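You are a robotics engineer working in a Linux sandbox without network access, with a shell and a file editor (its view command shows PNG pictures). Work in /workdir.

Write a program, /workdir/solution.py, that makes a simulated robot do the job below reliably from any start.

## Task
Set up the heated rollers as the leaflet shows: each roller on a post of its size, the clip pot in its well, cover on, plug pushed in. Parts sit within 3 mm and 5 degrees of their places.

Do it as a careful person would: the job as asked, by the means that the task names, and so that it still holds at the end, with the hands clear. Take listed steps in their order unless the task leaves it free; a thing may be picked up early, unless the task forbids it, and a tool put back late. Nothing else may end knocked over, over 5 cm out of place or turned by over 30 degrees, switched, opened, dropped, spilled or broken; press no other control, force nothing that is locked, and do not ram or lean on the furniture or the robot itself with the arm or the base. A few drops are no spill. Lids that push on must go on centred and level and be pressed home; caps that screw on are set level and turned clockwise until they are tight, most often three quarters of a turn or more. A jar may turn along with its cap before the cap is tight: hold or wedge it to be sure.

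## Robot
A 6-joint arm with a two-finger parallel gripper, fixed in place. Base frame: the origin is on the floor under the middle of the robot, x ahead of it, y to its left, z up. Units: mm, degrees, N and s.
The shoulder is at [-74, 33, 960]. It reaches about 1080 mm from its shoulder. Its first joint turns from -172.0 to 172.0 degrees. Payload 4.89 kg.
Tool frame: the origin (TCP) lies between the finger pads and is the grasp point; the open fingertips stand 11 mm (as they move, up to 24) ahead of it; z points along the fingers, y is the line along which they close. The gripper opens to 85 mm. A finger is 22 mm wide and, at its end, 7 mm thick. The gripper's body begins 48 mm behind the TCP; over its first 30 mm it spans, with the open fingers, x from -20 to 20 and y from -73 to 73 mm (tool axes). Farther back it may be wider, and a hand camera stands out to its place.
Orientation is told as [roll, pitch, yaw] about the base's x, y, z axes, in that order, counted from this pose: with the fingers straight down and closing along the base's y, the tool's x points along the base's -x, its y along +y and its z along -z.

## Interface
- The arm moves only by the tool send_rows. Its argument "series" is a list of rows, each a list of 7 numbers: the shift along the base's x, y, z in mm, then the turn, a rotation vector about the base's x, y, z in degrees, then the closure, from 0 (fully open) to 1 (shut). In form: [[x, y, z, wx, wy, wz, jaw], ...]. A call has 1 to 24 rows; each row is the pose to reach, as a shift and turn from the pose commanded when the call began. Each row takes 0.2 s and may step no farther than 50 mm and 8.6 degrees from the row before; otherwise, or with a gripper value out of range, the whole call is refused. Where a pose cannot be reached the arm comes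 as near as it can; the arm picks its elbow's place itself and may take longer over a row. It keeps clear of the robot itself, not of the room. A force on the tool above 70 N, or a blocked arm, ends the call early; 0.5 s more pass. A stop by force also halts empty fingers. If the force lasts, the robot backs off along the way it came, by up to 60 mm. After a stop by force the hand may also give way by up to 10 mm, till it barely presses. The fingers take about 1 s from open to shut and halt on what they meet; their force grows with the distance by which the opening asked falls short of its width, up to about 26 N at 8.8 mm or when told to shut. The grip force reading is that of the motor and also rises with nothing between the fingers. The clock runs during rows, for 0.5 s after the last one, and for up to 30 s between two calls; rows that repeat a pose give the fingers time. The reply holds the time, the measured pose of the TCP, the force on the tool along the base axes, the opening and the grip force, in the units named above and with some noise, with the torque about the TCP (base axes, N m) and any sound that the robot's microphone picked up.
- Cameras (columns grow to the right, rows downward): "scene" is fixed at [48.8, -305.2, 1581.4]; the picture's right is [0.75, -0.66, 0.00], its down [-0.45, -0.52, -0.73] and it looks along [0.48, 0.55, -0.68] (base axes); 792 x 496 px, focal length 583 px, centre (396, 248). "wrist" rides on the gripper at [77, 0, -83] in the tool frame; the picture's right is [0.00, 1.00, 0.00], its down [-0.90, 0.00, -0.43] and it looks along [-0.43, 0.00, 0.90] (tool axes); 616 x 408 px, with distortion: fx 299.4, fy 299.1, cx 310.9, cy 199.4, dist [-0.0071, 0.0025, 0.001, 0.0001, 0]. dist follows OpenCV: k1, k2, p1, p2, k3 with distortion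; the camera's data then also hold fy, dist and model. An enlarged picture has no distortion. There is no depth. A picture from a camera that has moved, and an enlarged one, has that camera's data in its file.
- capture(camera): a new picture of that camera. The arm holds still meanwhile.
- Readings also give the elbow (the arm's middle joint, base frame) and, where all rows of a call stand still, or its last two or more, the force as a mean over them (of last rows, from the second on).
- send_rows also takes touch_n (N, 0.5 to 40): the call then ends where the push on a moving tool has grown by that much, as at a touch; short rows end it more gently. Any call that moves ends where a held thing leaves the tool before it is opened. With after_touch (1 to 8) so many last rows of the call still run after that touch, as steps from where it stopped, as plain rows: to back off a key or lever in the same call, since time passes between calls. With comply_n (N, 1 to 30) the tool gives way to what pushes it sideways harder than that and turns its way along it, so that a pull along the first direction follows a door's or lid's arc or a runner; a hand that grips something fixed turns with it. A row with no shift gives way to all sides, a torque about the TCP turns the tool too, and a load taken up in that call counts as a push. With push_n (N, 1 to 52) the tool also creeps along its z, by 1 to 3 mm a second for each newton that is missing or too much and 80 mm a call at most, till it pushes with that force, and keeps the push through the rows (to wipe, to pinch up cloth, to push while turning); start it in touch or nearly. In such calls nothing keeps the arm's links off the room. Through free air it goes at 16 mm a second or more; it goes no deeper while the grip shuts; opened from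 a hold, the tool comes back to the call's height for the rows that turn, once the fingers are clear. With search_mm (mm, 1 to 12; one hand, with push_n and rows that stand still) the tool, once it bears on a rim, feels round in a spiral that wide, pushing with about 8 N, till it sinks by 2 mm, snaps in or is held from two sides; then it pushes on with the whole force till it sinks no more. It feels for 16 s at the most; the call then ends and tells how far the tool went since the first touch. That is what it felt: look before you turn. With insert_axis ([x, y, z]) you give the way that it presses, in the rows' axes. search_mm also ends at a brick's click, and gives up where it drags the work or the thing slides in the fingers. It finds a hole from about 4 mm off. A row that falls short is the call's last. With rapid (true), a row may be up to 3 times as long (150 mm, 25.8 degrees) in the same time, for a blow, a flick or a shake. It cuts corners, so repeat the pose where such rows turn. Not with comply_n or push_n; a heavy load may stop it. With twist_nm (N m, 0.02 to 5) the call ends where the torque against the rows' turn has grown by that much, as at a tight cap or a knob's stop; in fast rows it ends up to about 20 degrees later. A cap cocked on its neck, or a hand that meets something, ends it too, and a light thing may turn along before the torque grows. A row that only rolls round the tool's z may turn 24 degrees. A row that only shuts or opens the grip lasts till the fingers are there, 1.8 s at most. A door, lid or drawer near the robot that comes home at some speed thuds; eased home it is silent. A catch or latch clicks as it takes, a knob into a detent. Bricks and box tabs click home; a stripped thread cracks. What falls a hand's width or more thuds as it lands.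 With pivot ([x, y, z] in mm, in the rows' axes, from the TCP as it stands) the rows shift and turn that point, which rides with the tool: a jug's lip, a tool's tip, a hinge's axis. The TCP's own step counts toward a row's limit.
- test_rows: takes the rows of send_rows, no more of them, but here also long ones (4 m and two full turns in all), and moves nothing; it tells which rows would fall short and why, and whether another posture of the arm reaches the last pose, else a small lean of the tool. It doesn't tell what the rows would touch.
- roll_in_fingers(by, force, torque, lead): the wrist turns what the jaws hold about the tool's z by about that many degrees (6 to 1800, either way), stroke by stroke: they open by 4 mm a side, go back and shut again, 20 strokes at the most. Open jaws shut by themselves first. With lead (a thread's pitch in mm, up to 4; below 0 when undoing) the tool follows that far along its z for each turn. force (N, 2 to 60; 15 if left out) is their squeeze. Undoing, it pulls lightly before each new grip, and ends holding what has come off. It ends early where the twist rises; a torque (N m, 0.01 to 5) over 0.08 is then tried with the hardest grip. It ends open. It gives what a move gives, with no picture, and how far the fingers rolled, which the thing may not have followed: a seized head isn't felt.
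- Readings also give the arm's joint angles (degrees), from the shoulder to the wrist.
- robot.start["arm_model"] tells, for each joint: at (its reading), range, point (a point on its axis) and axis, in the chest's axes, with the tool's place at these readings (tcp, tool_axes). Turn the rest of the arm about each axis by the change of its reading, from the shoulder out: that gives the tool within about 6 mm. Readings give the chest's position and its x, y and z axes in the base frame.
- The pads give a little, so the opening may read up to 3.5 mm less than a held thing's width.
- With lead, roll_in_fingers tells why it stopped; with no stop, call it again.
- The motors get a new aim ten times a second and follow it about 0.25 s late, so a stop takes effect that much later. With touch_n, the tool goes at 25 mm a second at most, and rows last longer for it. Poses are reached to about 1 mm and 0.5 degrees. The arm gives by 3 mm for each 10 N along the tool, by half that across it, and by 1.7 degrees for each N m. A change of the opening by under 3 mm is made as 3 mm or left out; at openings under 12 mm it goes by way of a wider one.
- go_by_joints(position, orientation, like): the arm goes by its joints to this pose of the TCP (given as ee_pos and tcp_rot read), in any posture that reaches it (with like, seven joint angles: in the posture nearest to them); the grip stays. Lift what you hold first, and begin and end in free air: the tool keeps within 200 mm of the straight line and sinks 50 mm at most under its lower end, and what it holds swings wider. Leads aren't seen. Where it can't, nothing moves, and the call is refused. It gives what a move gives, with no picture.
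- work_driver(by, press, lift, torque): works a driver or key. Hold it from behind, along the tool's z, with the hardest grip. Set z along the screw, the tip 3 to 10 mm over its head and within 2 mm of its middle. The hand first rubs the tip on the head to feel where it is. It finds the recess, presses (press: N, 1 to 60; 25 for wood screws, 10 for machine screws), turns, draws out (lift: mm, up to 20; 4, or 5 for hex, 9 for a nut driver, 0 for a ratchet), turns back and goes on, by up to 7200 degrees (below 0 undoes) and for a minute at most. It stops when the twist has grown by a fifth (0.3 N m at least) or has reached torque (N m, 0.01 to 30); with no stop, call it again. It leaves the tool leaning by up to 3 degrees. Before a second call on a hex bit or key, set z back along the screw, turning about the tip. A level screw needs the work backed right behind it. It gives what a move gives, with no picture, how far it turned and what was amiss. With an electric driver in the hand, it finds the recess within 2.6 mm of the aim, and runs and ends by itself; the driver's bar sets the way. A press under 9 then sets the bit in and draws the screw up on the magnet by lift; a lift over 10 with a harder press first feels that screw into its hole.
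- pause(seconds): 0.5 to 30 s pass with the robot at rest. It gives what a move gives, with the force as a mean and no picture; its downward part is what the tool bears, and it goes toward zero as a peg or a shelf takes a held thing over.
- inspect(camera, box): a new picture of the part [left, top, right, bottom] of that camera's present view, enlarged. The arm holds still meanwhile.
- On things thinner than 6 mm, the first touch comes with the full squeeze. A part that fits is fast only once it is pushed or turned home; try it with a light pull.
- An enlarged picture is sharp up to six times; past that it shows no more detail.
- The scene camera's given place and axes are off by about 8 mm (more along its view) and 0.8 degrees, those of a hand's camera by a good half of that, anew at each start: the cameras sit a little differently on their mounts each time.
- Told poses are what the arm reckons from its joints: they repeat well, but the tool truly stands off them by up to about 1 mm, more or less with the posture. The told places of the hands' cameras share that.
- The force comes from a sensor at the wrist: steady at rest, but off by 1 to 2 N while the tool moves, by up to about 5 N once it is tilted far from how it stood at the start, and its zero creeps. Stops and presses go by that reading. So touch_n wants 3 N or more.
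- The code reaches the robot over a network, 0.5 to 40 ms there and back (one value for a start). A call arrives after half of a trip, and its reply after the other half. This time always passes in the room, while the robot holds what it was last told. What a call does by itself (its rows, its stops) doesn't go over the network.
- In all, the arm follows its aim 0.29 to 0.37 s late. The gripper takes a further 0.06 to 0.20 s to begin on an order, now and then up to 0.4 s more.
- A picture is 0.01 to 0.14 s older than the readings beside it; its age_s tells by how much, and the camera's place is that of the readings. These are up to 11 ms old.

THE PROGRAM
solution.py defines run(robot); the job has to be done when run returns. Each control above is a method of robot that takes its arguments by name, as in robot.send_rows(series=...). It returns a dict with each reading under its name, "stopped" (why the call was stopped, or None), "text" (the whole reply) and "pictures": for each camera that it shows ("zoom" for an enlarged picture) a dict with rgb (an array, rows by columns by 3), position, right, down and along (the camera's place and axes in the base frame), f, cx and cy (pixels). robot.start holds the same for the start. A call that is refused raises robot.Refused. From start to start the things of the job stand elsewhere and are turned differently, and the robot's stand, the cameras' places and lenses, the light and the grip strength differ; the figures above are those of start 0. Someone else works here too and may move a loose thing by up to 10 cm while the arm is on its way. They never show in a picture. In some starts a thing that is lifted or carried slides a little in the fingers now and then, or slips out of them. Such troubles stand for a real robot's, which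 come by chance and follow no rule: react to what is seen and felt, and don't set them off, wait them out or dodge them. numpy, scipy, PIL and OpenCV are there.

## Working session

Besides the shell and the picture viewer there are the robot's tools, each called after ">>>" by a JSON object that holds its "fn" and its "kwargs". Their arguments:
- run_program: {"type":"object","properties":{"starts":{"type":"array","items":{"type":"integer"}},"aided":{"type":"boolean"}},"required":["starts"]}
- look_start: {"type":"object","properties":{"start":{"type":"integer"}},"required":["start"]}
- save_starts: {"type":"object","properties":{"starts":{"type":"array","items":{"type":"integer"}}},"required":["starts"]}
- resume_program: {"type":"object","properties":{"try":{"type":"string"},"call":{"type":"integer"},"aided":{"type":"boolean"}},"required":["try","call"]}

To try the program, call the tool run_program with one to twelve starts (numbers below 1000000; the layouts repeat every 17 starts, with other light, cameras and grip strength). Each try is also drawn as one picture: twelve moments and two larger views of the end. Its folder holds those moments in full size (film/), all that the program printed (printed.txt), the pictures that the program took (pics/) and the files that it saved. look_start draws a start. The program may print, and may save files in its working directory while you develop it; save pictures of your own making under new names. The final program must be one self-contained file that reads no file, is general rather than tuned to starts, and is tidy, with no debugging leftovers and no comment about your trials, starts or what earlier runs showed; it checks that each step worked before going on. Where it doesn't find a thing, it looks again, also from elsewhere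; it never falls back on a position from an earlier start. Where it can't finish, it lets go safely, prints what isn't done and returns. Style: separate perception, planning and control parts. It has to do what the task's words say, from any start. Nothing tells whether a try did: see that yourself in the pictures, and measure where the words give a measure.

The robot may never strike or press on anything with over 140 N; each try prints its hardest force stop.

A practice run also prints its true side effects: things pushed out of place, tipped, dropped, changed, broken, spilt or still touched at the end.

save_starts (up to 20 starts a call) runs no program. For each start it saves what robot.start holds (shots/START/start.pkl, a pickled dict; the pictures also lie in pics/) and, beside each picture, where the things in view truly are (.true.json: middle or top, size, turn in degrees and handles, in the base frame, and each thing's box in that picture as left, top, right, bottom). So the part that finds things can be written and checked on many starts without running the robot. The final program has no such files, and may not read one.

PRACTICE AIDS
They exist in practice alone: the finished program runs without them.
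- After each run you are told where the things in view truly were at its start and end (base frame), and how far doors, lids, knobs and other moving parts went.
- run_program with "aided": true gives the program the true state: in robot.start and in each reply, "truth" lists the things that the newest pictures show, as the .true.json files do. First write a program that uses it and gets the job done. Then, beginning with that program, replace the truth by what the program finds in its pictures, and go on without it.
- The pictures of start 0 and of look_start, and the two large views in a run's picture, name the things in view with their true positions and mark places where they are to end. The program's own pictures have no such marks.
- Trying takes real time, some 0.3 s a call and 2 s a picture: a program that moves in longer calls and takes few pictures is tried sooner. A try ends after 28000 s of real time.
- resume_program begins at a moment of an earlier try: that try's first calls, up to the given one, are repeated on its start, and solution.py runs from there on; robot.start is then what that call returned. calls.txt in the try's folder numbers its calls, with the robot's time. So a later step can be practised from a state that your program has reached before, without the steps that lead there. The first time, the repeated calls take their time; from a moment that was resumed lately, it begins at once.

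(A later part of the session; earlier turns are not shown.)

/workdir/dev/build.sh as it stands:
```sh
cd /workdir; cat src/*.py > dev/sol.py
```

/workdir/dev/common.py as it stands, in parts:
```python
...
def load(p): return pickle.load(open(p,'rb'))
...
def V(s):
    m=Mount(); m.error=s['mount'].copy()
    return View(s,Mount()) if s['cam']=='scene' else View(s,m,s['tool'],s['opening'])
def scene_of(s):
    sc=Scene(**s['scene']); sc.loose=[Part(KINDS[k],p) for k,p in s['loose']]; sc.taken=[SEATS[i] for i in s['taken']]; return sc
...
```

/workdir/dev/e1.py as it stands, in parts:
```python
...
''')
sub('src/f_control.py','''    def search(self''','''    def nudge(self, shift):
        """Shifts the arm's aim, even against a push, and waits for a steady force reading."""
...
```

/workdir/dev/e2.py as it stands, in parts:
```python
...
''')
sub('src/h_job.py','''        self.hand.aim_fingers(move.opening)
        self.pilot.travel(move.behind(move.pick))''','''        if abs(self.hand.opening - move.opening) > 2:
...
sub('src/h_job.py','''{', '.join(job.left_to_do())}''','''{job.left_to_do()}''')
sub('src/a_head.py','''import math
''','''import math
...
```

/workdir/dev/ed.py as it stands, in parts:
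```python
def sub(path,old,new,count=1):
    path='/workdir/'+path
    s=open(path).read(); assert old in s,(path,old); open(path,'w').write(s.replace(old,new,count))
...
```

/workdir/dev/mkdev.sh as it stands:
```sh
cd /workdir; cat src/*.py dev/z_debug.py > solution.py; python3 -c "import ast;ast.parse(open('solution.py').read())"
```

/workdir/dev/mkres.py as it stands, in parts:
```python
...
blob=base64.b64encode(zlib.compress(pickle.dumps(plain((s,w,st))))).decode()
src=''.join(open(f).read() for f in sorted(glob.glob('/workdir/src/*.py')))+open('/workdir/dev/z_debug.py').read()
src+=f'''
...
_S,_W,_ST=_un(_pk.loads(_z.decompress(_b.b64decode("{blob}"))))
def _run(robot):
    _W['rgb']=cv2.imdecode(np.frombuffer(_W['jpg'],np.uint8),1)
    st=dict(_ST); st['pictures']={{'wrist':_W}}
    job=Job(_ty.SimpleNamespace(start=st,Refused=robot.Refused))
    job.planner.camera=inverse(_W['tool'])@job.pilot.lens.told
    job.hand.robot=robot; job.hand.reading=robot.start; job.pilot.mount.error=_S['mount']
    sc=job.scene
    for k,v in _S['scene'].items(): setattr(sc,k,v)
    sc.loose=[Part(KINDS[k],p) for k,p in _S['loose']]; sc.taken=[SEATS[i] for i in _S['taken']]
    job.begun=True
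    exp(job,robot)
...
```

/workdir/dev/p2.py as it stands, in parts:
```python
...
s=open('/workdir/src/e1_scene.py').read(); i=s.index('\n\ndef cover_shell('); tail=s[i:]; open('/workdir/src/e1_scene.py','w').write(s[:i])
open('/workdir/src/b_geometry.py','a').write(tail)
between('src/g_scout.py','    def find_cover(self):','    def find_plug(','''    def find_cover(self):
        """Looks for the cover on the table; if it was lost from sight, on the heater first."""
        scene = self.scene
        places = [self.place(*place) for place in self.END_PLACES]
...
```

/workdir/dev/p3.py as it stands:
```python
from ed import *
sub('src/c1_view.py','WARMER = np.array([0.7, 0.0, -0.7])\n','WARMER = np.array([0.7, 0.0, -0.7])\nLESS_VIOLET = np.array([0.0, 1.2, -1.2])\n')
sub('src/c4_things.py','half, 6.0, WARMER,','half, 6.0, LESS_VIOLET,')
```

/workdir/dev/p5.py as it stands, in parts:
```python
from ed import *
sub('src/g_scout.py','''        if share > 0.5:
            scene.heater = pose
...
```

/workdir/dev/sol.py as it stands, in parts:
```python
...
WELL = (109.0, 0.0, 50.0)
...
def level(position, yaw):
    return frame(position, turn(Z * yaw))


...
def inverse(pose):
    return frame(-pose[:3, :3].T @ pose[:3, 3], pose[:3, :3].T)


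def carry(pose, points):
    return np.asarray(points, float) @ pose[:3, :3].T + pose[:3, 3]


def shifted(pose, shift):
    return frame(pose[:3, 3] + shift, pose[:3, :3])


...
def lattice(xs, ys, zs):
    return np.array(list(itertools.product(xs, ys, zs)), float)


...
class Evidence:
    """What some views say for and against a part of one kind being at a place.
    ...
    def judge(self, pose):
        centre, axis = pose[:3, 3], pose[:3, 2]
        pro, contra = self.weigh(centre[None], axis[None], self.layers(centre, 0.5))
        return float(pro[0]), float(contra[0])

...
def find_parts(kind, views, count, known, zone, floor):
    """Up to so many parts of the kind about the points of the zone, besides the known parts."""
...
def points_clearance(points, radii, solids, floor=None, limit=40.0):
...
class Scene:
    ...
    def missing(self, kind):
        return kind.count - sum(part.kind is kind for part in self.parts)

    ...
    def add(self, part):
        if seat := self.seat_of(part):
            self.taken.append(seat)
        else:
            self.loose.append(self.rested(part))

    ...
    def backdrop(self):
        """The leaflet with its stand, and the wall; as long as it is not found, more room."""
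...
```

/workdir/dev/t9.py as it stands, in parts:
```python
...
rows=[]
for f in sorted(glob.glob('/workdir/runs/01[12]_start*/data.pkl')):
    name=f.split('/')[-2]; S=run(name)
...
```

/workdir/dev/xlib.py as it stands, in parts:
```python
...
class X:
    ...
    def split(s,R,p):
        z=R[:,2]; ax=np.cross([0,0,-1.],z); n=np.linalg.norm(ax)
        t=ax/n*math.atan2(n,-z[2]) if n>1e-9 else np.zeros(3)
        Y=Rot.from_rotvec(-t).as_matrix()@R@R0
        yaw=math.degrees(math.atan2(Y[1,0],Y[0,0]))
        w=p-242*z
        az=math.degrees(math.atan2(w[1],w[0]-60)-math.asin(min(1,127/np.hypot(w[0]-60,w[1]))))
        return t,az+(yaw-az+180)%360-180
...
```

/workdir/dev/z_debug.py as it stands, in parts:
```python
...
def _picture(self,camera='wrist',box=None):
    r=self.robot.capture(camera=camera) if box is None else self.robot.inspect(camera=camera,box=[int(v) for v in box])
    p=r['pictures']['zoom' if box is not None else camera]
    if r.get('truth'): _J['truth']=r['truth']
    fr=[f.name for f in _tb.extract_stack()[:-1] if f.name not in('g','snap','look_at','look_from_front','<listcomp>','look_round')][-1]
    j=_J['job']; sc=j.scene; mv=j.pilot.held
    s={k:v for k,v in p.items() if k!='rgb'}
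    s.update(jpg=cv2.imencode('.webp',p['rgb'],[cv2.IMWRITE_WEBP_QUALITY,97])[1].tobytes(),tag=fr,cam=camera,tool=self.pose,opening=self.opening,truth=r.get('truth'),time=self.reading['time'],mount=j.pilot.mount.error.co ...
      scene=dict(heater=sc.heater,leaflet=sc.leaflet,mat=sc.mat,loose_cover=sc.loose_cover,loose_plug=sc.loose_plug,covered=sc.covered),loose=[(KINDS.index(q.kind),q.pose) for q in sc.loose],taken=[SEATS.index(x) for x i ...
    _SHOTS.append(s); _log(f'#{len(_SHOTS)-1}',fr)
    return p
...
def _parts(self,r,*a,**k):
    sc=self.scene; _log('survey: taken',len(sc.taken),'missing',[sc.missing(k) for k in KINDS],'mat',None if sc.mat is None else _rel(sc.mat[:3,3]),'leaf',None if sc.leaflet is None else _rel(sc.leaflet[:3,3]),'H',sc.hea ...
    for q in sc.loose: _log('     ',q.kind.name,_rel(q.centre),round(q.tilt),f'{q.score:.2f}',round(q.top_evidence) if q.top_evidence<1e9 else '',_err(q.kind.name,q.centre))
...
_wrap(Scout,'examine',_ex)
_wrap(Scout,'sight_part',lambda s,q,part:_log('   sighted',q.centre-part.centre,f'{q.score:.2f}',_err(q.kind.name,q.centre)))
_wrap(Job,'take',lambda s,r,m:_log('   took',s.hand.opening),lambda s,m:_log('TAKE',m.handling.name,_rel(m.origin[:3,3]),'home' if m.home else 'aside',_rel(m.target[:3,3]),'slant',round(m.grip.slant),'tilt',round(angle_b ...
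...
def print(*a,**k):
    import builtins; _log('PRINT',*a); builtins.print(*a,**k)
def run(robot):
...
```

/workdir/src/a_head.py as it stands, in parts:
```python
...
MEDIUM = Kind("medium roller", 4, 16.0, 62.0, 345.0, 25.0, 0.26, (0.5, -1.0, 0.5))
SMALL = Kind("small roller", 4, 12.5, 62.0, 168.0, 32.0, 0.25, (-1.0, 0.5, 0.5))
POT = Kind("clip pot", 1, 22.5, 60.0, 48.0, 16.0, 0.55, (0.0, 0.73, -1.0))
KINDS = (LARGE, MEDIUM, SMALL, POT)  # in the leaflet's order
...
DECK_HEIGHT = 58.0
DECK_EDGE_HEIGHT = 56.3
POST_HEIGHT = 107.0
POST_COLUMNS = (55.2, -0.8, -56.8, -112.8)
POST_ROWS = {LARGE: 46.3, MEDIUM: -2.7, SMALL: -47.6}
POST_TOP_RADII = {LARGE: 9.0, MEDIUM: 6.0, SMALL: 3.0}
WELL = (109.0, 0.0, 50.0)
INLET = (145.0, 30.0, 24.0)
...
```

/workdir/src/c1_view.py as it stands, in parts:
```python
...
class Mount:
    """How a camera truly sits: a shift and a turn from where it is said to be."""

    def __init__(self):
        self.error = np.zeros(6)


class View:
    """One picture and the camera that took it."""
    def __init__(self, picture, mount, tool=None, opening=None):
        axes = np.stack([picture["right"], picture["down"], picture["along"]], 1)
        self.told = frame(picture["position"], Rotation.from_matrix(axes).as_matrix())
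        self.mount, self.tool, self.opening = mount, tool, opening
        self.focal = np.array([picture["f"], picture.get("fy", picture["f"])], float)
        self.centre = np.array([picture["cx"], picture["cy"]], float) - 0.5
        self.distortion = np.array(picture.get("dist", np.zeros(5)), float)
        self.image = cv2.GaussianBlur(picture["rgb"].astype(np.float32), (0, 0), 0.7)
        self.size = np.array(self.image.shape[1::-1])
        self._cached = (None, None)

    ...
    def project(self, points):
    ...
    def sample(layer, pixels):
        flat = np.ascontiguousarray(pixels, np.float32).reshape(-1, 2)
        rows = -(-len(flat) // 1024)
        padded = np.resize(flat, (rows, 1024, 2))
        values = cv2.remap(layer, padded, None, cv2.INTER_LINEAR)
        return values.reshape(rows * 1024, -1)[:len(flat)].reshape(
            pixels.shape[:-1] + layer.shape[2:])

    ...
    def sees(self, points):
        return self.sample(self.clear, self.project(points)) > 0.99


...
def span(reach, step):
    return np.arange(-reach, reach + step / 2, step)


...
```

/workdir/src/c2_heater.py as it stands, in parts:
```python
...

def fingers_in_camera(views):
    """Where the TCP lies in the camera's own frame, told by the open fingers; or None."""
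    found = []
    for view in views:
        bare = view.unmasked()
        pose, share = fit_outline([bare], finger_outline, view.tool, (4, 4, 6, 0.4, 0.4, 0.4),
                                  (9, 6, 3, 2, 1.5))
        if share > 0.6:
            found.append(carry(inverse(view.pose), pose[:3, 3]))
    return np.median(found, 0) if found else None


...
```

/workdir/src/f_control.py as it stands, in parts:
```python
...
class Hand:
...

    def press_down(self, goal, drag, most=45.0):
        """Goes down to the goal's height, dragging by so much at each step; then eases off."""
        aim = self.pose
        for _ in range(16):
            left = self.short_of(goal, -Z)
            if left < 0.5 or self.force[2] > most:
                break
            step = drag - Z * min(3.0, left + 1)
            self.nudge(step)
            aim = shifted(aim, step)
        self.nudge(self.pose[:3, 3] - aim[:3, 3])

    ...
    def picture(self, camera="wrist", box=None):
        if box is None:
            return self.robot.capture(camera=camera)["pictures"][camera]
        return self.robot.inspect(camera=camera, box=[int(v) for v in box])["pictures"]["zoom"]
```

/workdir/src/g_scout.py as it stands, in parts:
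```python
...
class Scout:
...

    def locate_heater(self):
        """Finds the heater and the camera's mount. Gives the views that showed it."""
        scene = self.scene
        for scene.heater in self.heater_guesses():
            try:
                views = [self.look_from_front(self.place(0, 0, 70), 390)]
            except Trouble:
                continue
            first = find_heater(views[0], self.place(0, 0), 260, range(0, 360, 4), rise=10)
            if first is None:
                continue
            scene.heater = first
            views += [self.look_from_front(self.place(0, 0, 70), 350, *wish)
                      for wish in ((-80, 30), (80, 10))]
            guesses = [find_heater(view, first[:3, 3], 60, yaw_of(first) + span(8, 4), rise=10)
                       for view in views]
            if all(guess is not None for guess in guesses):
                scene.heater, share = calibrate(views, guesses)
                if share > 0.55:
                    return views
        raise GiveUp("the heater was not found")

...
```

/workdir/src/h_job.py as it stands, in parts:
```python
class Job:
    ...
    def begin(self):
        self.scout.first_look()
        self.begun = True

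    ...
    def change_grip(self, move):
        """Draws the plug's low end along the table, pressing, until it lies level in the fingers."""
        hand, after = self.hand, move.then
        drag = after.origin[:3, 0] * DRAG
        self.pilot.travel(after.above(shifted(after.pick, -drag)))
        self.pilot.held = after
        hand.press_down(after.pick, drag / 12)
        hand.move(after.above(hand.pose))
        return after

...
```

```bash
cd /workdir/dev && cat > e3.py <<'E'
from ed import *
sub('src/c1_view.py','''    """How a camera truly sits: a shift and a turn from where it is said to be."""

    def __init__(self):
        self.error = np.zeros(6)
''','''    """What is learnt of a camera: its shift and turn from where it is said to be, and the gains
    that take out its colour cast."""

    def __init__(self):
        self.error = np.zeros(6)
        self.gains = np.ones(3)
''')
sub('src/c1_view.py','''        self.image = cv2.GaussianBlur(picture["rgb"].astype(np.float32), (0, 0), 0.7)
''','''        balanced = np.minimum(picture["rgb"] * mount.gains, 255).astype(np.float32)
        self.image = cv2.GaussianBlur(balanced, (0, 0), 0.7)
''')
sub('src/c2_heater.py','''def fingers_in_camera(''','''def balance_colours(views, heater):
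    """Sets the camera's gains so that the heater's deck comes out in its own grey."""
    mount = views[0].mount
    points = carry(heater, lattice(span(120, 8), (-66, -25, 20, 66), (DECK_HEIGHT,)))
    colours = np.concatenate([view.sample(view.image, view.project(points))[view.sees(points)]
                              for view in views]) + 1
    gains = np.clip(mount.gains * DECK_GREY / np.median(colours / colours[:, 1:2], 0), 0.85, 1.15)
    mount.gains = gains / gains.min()


def fingers_in_camera(''')
sub('src/a_head.py','''DECK_EDGE_HEIGHT = 56.3
''','''DECK_EDGE_HEIGHT = 56.3
DECK_GREY = (1.055, 1.0, 1.045)  # red, green and blue
''')
sub('src/a_head.py','168.0, 32.0, 0.25','160.0, 42.0, 0.22')
sub('src/g_scout.py','''                if share > 0.55:
                    return views''','''                if share > 0.55:
                    balance_colours(views, scene.heater)
                    return views''')
sub('src/h_job.py','hand.press_down(after.pick, drag / 12)','hand.press_down(shifted(after.pick, -Z * 2), drag / 14)')
sub('src/f_control.py','most=45.0','most=35.0')
sub('src/f_control.py','''        for _ in range(16):
            left''','''        for _ in range(18):
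            left''')
sub('dev/z_debug.py','mount=j.pilot.mount.error.copy(),','mount=j.pilot.mount.error.copy(),gains=j.pilot.mount.gains.copy(),')
sub('dev/z_debug.py',"'mount',self.pilot.mount.error)","'mount',self.pilot.mount.error,'gains',self.pilot.mount.gains*100)")
sub('dev/common.py',"m.error=s['mount'].copy()","m.error=s['mount'].copy(); m.gains=s.get('gains',np.ones(3))")
sub('dev/mkres.py',"job.pilot.mount.error=_S['mount']","job.pilot.mount.error=_S['mount']; job.pilot.mount.gains=_S.get('gains',np.ones(3))")
E
python3 e3.py; cat > t11.py <<'E'
from common import *
import sys
from multiprocessing import Pool
def one(f):
    name=f.split('/')[-2]; S=run(name)
    k=[i for i,s in enumerate(S) if s['tag'] in('sight_part','examine')][0]; sc=scene_of(S[k]); m=Mount(); m.error=S[k]['mount']
    near=[View(s,m,s['tool'],s['opening']) for s in S[:k] if s['tag']=='locate_heater'][-3:]
    balance_colours(near,sc.heater); out=[]
    groups=[[i,i+1,i+2] for i in range(len(S)-2) if all(S[j]['tag'] in('survey','first_look') for j in(i,i+1,i+2)) and (i+3==len(S) or S[i+3]['tag'] not in('first_look',)) and S[i]['tag']==S[i+2]['tag']]
    last=-9
    for g in groups:
        if g[0]<last+3: continue
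        last=g[0]
        vs=[View(S[i],m,S[i]['tool'],S[i]['opening']) for i in g]; s2=scene_of(S[g[-1]]); s2.mat=sc.mat; s2.leaflet=sc.leaflet; s2.loose=[]
        if S[g[0]]['tag']=='first_look': s2.heater=sc.heater
        place=carry(sc.heater,(-320,30,0)); zone=place+lattice(span(320,8),span(320,8),(16,38,62,90,120)); zone=zone[points_clearance(zone[:,None],np.zeros(1),s2.backdrop())>0]
        for kind in filter(s2.missing,KINDS):
            for q in find_parts(kind,vs,s2.missing(kind),s2.parts,zone,s2.table): s2.add(q)
        T=[t for i in g for t in S[i]['truth']]
        err=[min(np.linalg.norm(q.centre-t['centre']) for t in T if q.kind.name.split()[0] in t['name']) for q in s2.loose]
        ratio=[np.divide(*Evidence(q.kind,vs,[o for o in s2.parts if o.kind is q.kind and o is not q]).judge(q.pose)[::-1]) for q in s2.loose]
        out.append(f"#{g[0]} miss{[s2.missing(k) for k in KINDS]} e{max(err,default=0):.1f} c{max(ratio,default=0):.2f}")
    return name,m.gains,out
with Pool(6) as p:
    for r in p.map(one,sorted(glob.glob('/workdir/runs/01[12]_start*/data.pkl'))): print(*r)
E
nproc; time python3 t11.py
```

```text
2
011_start0 [1.04 1.   1.03] ['#5 miss[0, 0, 0, 0] e3.2 c0.19']
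011_start14 [1.02 1.   1.04] ['#5 miss[0, 0, 0, 0] e1.5 c0.24']
011_start2 [1.   1.03 1.09] ['#5 miss[0, 0, 0, 0] e1.6 c0.12', '#13 miss[0, 0, 0, 0] e1.4 c0.10']
011_start4 [1.02 1.   1.03] ['#5 miss[0, 0, 0, 0] e1.8 c0.18']
011_start7 [1.   1.01 1.  ] ['#5 miss[0, 0, 0, 0] e1.5 c0.13']
011_start8 [1.07 1.   1.01] ['#5 miss[0, 0, 0, 0] e1.7 c0.08']
012_start171 [1.   1.02 1.05] ['#5 miss[0, 0, 0, 0] e1.3 c0.20']
012_start173 [1.01 1.   1.04] ['#5 miss[0, 0, 0, 0] e1.7 c0.15']
012_start175 [1.   1.05 1.18] ['#5 miss[0, 0, 0, 0] e1.6 c0.23', '#8 miss[0, 1, 1, 0] e15.9 c0.32', '#11 miss[0, 0, 0, 0] e4.3 c0.27', '#14 miss[0, 1, 0, 0] e2.3 c0.18', '#17 miss[1, 0, 1, 1] e9.4 c0.21', '#20 miss[4, 4, 4, 1] e0.0 c0.00', '#35 miss[0, 0, 0, 0] e17.7 c0.24', '#38 miss[0, 0, 0, 0] e2.2 c0.28', '#41 miss[0, 1, 1, 0] e3.3 c0.19', '#44 miss[0, 0, 0, 0] e7.0 c0.30', '#47 miss[0, 1, 0, 0] e2.5 c0.20', '#50 miss[0, 0, 1, 1] e5.1 c0.18', '#53 miss[1, 4, 4, 1] e0.0 c0.00', '#83 miss[0, 0, 1, 0] e0.9 c0.03', '#86 miss[0, 0, 0, 0] e1.2 c0.16']
012_start176 [1.02 1.   1.04] ['#5 miss[0, 0, 0, 0] e2.1 c0.20']
012_start177 [1.   1.02 1.06] ['#5 miss[0, 0, 0, 0] e2.9 c0.07']
012_start179 [1.   1.02 1.1 ] ['#5 miss[0, 0, 0, 0] e2.6 c0.20']
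012_start180 [1.   1.04 1.04] ['#5 miss[0, 0, 0, 0] e2.1 c0.08', '#16 miss[0, 0, 0, 0] e1.9 c0.08']
012_start181 [1.02 1.   1.  ] ['#5 miss[0, 0, 0, 0] e1.8 c0.24', '#50 miss[0, 0, 0, 0] e1.7 c0.19']
012_start182 [1.   1.03 1.04] ['#5 miss[0, 0, 0, 0] e2.3 c0.18', '#22 miss[0, 0, 0, 0] e3.2 c0.12']
012_start183 [1.   1.04 1.12] ['#5 miss[0, 0, 0, 0] e2.2 c0.16', '#13 miss[0, 0, 0, 0] e5.3 c0.14']
012_start185 [1.   1.03 1.09] ['#8 miss[0, 0, 0, 0] e2.0 c0.15', '#22 miss[0, 0, 0, 0] e2.0 c0.12']
012_start186 [1.   1.06 1.14] ['#5 miss[0, 0, 0, 0] e2.6 c0.13']
real	1m0.780s
user	1m34.018s
sys	0m3.002s
```

```bash
cd /workdir && grep -B9 -A3 "PRINT Looking" runs/012_start182/log.txt | cut -c1-170;echo; grep -B9 -A12 "PRINT Looking" runs/012_start176/log.txt | cut -c1-170;echo; grep -B5 -A8 "PRINT Looking" runs/012_start181/log.txt | cut -c1-170; grep -B9 -A3 "search_mm" runs/012_start185/log.txt | head -16 | cut -c1-200
```

```text
 103.0    fit track_heater [-0.3  0.2  0. ] [0.  0.  0.1] share 0.86
 107.4    send 13 {'touch_n': 7.0} stopped in row 13: the force on the tool changed by as much  F [-0.3  0.6  1. ] [-112.4   46.4  116.4] 
 107.4    release, off [-0.3 -0.1 -0.2] [ 0.1 -0.1  0. ]
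 109.7 #19 confirm_part
 109.7    fit confirm_part [-0.2  0.1  0.2] [0.3 0.6 0. ] share 0.68
 112.3 #20 sight_part
 112.3    sighted [-0.3 -0.1  0. ] 0.71 err[0.7 1.1 0.4] ttilt 0
 112.3 TAKE medium roller [-229.1   78.    39. ] home [55.2 -2.7 89. ] slant 0 tilt 0 cost 0.4
 116.7    send 16 {'touch_n': 6.0}  F [-0.6  0.5  0.4] [-229.4   78.7   66.8] 
 118.1 PRINT Looking again: the fingers did not close on the medium roller.
 122.8 #21 review_heater
 122.8    fit track_heater [ 0.2 -0.4  0. ] [ 0.   0.  -0.1] share 0.85
 124.7 #22 survey

 311.1    fit confirm_part [-0.1  0.1  0.3] [-0.7  0.6 -0. ] share 0.58
 314.2 #50 find_cover
 316.9 #51 review_heater
 316.9    fit track_heater [-0.5 -0.1  0. ] [ 0.   0.  -0.2] share 0.91
 320.2 #52 sight_thing
 320.2    fit sight_thing [-1.8  0.3 -0.4] [0.  0.  0.7] share 0.93
 320.2 TAKE cover [343.5 -61.8   0.3] home [ 0.   0.  49.5] slant 0 tilt 0 cost 3.0
 325.3    send 16 {'touch_n': 6.0}  F [-0.4 -0.5  0.9] [343.5 -61.9 108.6] 
 328.4    send 3 {} stopped in row 3: the held thing left the tool; the commande F [-0.9 -0.2  0. ] [344.  -61.3 195.6] 
 328.4 PRINT Looking again: a move ended early (stopped in row 3: the held thing left the tool; the commanded pose is now the measured one).
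 334.1 #53 review_heater
 334.1    fit track_heater [-0.1  0.3  0. ] [0. 0. 0.] share 0.88
 334.1    fit cover_is_on [ 0.5 -1.2 -1.5] [0.5 0.5 0.4] share 0.16
 335.4 #54 find_cover
 338.5 #55 find_cover
 342.9 #56 find_cover
 342.9    fit cover_is_on [-1.3  2.3 -1.5] [ 0.2 -1.9 -0.2] share 0.13
 346.4 #57 find_cover
 349.1 #58 review_heater
 349.1    fit track_heater [0.1 0.  0. ] [0.  0.  0.1] share 0.84
 352.5 #59 sight_thing
 352.5    fit sight_thing [-0.6  0.7 -0.6] [ 0.   0.  -0.1] share 0.88

 316.0 #48 sight_part
 316.0    sighted [ 0.1 -0.3  0. ] 0.80 err[0.4 0.9 0.2] ttilt 90
 316.0 TAKE small roller [-404.3  110.3   20.5] aside [-375.5   80.4   39. ] slant 60 tilt 30 cost 14.4
 320.6    send 16 {'touch_n': 6.0}  F [ 1.4  1.3 -0.6] [-408.    83.1   39.2] 
 323.6    send 3 {} stopped in row 3: the held thing left the tool; the commande F [ 1.2  1.4 -0.6] [-407.5   82.6  115.9] 
 323.6 PRINT Looking again: a move ended early (stopped in row 3: the held thing left the tool; the commanded pose is now the measured one).
 329.1 #49 review_heater
 329.1    fit track_heater [-0.7  0.2 -0. ] [0. 0. 0.] share 0.87
 331.9 #50 survey
 334.6 #51 survey
 339.6 #52 survey
 339.6 survey: taken 11 missing [0, 0, 0, 0] mat [-314.7   50.4    0. ] leaf [ -6.3 217.6   0. ] H [554.8 211.2 739.7] -89.89 mount [-2.3  0.5 14.1 -0.2  0.1  0.3]
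 339.6       clip pot [-193.7  142.6   38. ] 0 0.68 545 err[ 1.   0.2 -0.3] ttilt 0
 339.6       small roller [-400.3  134.8   20.5] 90 0.79 122 err[-0.2  1.7 -0.8] ttilt 90
 339.8    took 44.0
 343.4 #55 line_up
 343.4    fit held [ 0.3 -0.2  0.9] [ 0.1 -0.6 -0. ] share 0.89
 343.4    fit track_heater [-0.2 -0.6  0. ] [ 0.   0.  -0.4] share 0.80
 347.8    send 13 {'touch_n': 7.0} stopped in row 13: the force on the tool changed by as much  F [-0.6 -0.2 -1.5] [109.5  -0.6 111.1] 
 350.0 #56 line_up
 350.0    fit held [-0.  -0.3 -0. ] [ 0.1 -0.1 -0. ] share 0.88
 350.0    fit track_heater [-0.2  0.3  0. ] [ 0.   0.  -0.1] share 0.73
 354.3    send 13 {'touch_n': 7.0} stopped in row 13: the force on the tool changed by as much  F [-0.6 -0.1 -1.8] [109.1  -0.8 111.1] 
 371.7    send 2 {'push_n': 8.0, 'search_mm': 5.0, 'insert_axis': [-0.0, -0.0, -1.0]}  F [ 0.1 -0.1  6.1] [107.4  -2.5 106.6] 
 371.7    release, off [-1.5  2.4  0.4] [ 0.8 -0.1 -2.6]
 374.4 #57 confirm_part
 374.4    fit confirm_part [1.5 0.4 0.1] [ 0.3  0.  -0. ] share 0.72
--
 412.5    took 24.0
 415.7 #66 push_home
```

```bash
cd /workdir && grep -A22 "PRINT Looking" runs/012_start182/log.txt | tail -17| cut -c1-170; for f in runs/01[12]_start*/log.txt; do echo $f $(awk '/TAKE clip pot.*home/{f=1} /TAKE cover/{f=0} f' $f | grep -E "touch_n': 7|confirm_part \[|fit held" | sed 's/.*F \[/F[/; s/.*fit/fit/; s/\] \[[^]]*\] share/]/' | tr '\n' ' '); done | cut -c6-260; cd dev; cat > t12.py <<'E'
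from common import *
for f in sorted(glob.glob('/workdir/runs/01[12]_start*/data.pkl')):
    S=load(f)['shots']; c=[i for i,s in enumerate(S) if s['tag']=='confirm_part'][-1]; s=S[c]
    T={t['name']:t for t in s['truth']}; 
    if 'roller heater' not in T: continue
    H=level([*T['roller heater']['centre'][:2],740],T['roller heater']['yaw'])
    l=[i for i in range(c) if S[i]['tag']=='line_up'][-1]; s2=S[l]; e=s2['tool']@inverse(s2['held'][1]); tp=[t for t in s2['truth'] if 'pot' in t['name']][0]
    print(f.split('/')[-2],carry(inverse(H),T['clip pot']['centre']),'Herr',carry(inverse(H),carry(s['scene']['heater'],WELL))-WELL,'hold err',(e[:3,3]-tp['centre'])@H[:3,:3],tp['tilt'])
E
python3 t12.py
```

```text
 131.8 survey: taken 4 missing [0, 0, 0, 0] mat [-315.1   51.     0. ] leaf [-48.2 223.1   0. ] H [562.  364.7 740.4] -44.96 mount [ 3.5  1.1 -0.1  0.   0.6 -0.4]
 131.8       medium roller [-167.3   78.6   37.4] 22 0.77 1041 err[0.1 1.5 1.8] ttilt 21
 131.8       medium roller [-428.8  -52.5   39. ] 0 0.71 1479 err[0.5 0.5 0.4] ttilt 0
 131.8       medium roller [-348.7   11.9   39. ] 0 0.84 1560 err[-0.4  1.5  0.4] ttilt 0
 131.8       small roller [-201.3 -111.4   12.5] 90 0.74 0 err[-0.1  1.1  0.9] ttilt 90
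 131.8       small roller [-200.4  -15.5   39. ] 0 0.62 1556 err[0.2 0.3 0.4] ttilt 0
 131.8       small roller [-296.1   95.3   39. ] 0 0.75 1475 err[0.8 1.3 0.4] ttilt 0
 131.8       small roller [-343.8  128.6   39. ] 0 0.75 1389 err[0.6 1.6 0.4] ttilt 0
 131.8       clip pot [-431.7  161.8   38. ] 0 0.76 561 err[-0.1  2.2  0.4] ttilt 0
 131.8       medium roller [-261.   148.5   39. ] 0 0.74 1443 err[0.2 1.1 0.4] ttilt 0
 135.2 #25 sight_part
 135.2    sighted [ 0.4 -0.3  0. ] 0.71 err[0.1 1.2 0.4] ttilt 0
 135.2 TAKE medium roller [-348.2   12.    39. ] home [55.2 -2.7 89. ] slant 0 tilt 0 cost 0.5
 139.4    send 16 {'touch_n': 6.0}  F [-0.8  0.1  0.5] [-348.7   12.2   66.5] 
 141.9    took 32.0
 145.2 #26 line_up
 145.2    fit held [0.  0.1 0.1] [-0.   0.3  0. ] share 0.81
011_start0/log.txt fit held [ 0.2 0.3 -0.4] 0.76 F[-0.2 -0.1 0.4] [108.9 0.3 106.5] fit confirm_part [-0.3 0.1 -0.2] 0.62
011_start14/log.txt fit held [ 0. -0.1 -0.3] 0.88 F[0.2 0.5 0.3] [106.6 0.3 107. ] fit confirm_part [0.6 0.1 0. ] 0.84
011_start2/log.txt fit held [ 0.3 -0.5 -0.1] 0.78 F[0.1 0. 0.9] [109.4 1. 107. ] fit confirm_part [0.2 0. 2.1] 0.58
011_start4/log.txt fit held [ 0.1 -0.4 -0.3] 0.75 fit held [ 0. -0. -0.3] 0.59 F[0. 0.3 0.7] [109.3 1.1 106.6] fit confirm_part [0.1 0.1 0.8] 0.64
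011_start7/log.txt fit held [0.1 0.2 0.2] 0.71 F[0.4 1.1 4. ] [109.6 0.5 106.4] fit confirm_part [-0.6 0.1 0.9] 0.70
011_start8/log.txt fit held [ 0.1 0. -2. ] 0.78 fit held [-0.1 0.1 0.2] 0.76 F[-0.2 0.6 0.3] [109.8 0.3 105.4] fit confirm_part [ 0.5 -0.5 1.1] 0.58
012_start171/log.txt fit held [-0.1 -0.2 -1. ] 0.72 F[ 0. -0.2 0.4] [109. 0.6 106.4] fit confirm_part [0.1 0.1 0.5] 0.59
012_start173/log.txt fit held [ 0.1 -0. 2.2] 0.71 F[-0.3 0.9 0.9] [109. 0.8 109.3] fit confirm_part [-0.3 0.8 0.3] 0.57
012_start175/log.txt fit held [-0. 0.3 0.2] 0.75 F[-0.4 -0.3 0.9] [109.7 0.4 106.2] fit confirm_part [-0.2 0. -0.1] 0.64
012_start176/log.txt fit held [-0.1 -0.2 -1.4] 0.55 F[-0.9 -0.6 1.2] [108.5 0.2 106.7] fit confirm_part [-0.1 0.1 0.3] 0.58
012_start177/log.txt fit held [-0. 0.3 -0.5] 0.81 F[0.3 0. 0.5] [108.7 0. 106.9] fit confirm_part [-0.3 0.7 0.6] 0.68
012_start179/log.txt fit held [0.1 0.3 1.4] 0.69 F[-0.2 0.1 1.3] [109.7 0.2 106.5] fit confirm_part [-0.6 0.4 0.6] 0.68
012_start180/log.txt fit held [-0. -0.4 -0.1] 0.83 F[0.1 0.7 0.7] [108.8 0.6 106.7] fit confirm_part [-0.2 0.5 -0.1] 0.69
012_start181/log.txt fit held [0.2 0.2 4.4] 0.63 fit held [ 0. 0.3 -0. ] 0.65 F[-0.3 -0.3 0.5] [109.5 0.1 111.7] fit confirm_part [-0.3 0.1 0.6] 0.66
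012_start182/log.txt fit held [0. 0. 0.3] 0.71 F[-0.3 -0.3 1.5] [109.5 0.4 105.7] fit confirm_part [-0.8 -0. 1. ] 0.68
012_start183/log.txt fit held [-0. -0.2 -0.3] 0.72 F[0.2 0.5 0.7] [109.6 0.4 106.8] fit confirm_part [-0. -0.3 0.2] 0.62
012_start185/log.txt fit held [ 0.3 -0.2 0.9] 0.89 F[-0.6 -0.2 -1.5] [109.5 -0.6 111.1] fit held [-0. -0.3 -0. ] 0.88 F[-0.6 -0.1 -1.8] [109.1 -0.8 111.1] fit confirm_part [1.5 0.4 0.1] 0.72
012_start186/log.txt fit held [ 0.2 -0.4 0.7] 0.87 F[0.9 0.5 4.9] [109.9 -0.9 106.8] fit confirm_part [-0.1 -0.6 1. ] 0.69
011_start0 [108.  -0.  80.] Herr [-0.8   0.03  0.29] hold err [ 0.78 -0.16  0.79] 0
011_start14 [109.  -0.  80.] Herr [ 0.15 -0.61 -0.62] hold err [ 0.18 -0.42  0.41] 0
011_start2 [108.  -1.  80.] Herr [-0.48 -1.05 -0.07] hold err [0.74 0.36 0.49] 0
011_start4 [108.  -0.  80.] Herr [ 0.23  0.47 -0.09] hold err [1.15 1.39 0.96] 1
011_start7 [108.  -1.  80.] Herr [-0.31 -0.82 -0.31] hold err [1.13 0.1  0.29] 0
011_start8 [109.   0.  80.] Herr [-0.48  0.    0.42] hold err [-0.09  0.27  1.71] 1
012_start171 [108.   0.  80.] Herr [-0.06  0.02 -0.17] hold err [ 0.04  0.42 -0.61] 0
012_start173 [107.  -0.  80.] Herr [-0.84  0.04  0.49] hold err [0.7  0.7  3.69] 1
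012_start175 [108.   0.  80.] Herr [-0.37 -0.07  0.09] hold err [ 0.58  0.24 -0.51] 0
012_start176 [109.   1.  80.] Herr [-0.57  0.82  0.72] hold err [-0.89  1.06  1.19] 3
012_start177 [108.   0.  80.] Herr [0.15 0.08 1.54] hold err [ 1.1  -0.33  1.99] 0
012_start179 [108.   0.  80.] Herr [-1.6  -0.51  0.  ] hold err [ 0.23 -0.48  0.79] 1
012_start180 [108.  -0.  80.] Herr [-0.36 -0.62  0.45] hold err [ 0.65 -0.2   0.89] 1
012_start181 [108.   0.  80.] Herr [-0.9  -0.35 -0.32] hold err [-0.04 -0.3   0.27] 1
012_start182 [107.48   0.    80.  ] Herr [-0.86  1.04  0.36] hold err [1.43 1.07 0.49] 0
012_start183 [109.  -0.  80.] Herr [-0.16  0.01  0.52] hold err [-0.05  0.02  1.39] 0
012_start185 [107.  -1.  80.] Herr [-0.2  -0.73 -0.69] hold err [-0.89  1.33 -0.39] 1
012_start186 [108.  -1.  80.] Herr [-2.21 -0.93 -0.19] hold err [-1.88  0.65  0.8 ] 0
```

```bash
cd /workdir && sed -i 's/^WELL = (109.0, 0.0, 50.0)/WELL = (108.6, 0.0, 50.0)/' src/a_head.py && bash dev/mkdev.sh && python3 -c "import solution" && rm -rf __pycache__
```

```text
(no output)
```

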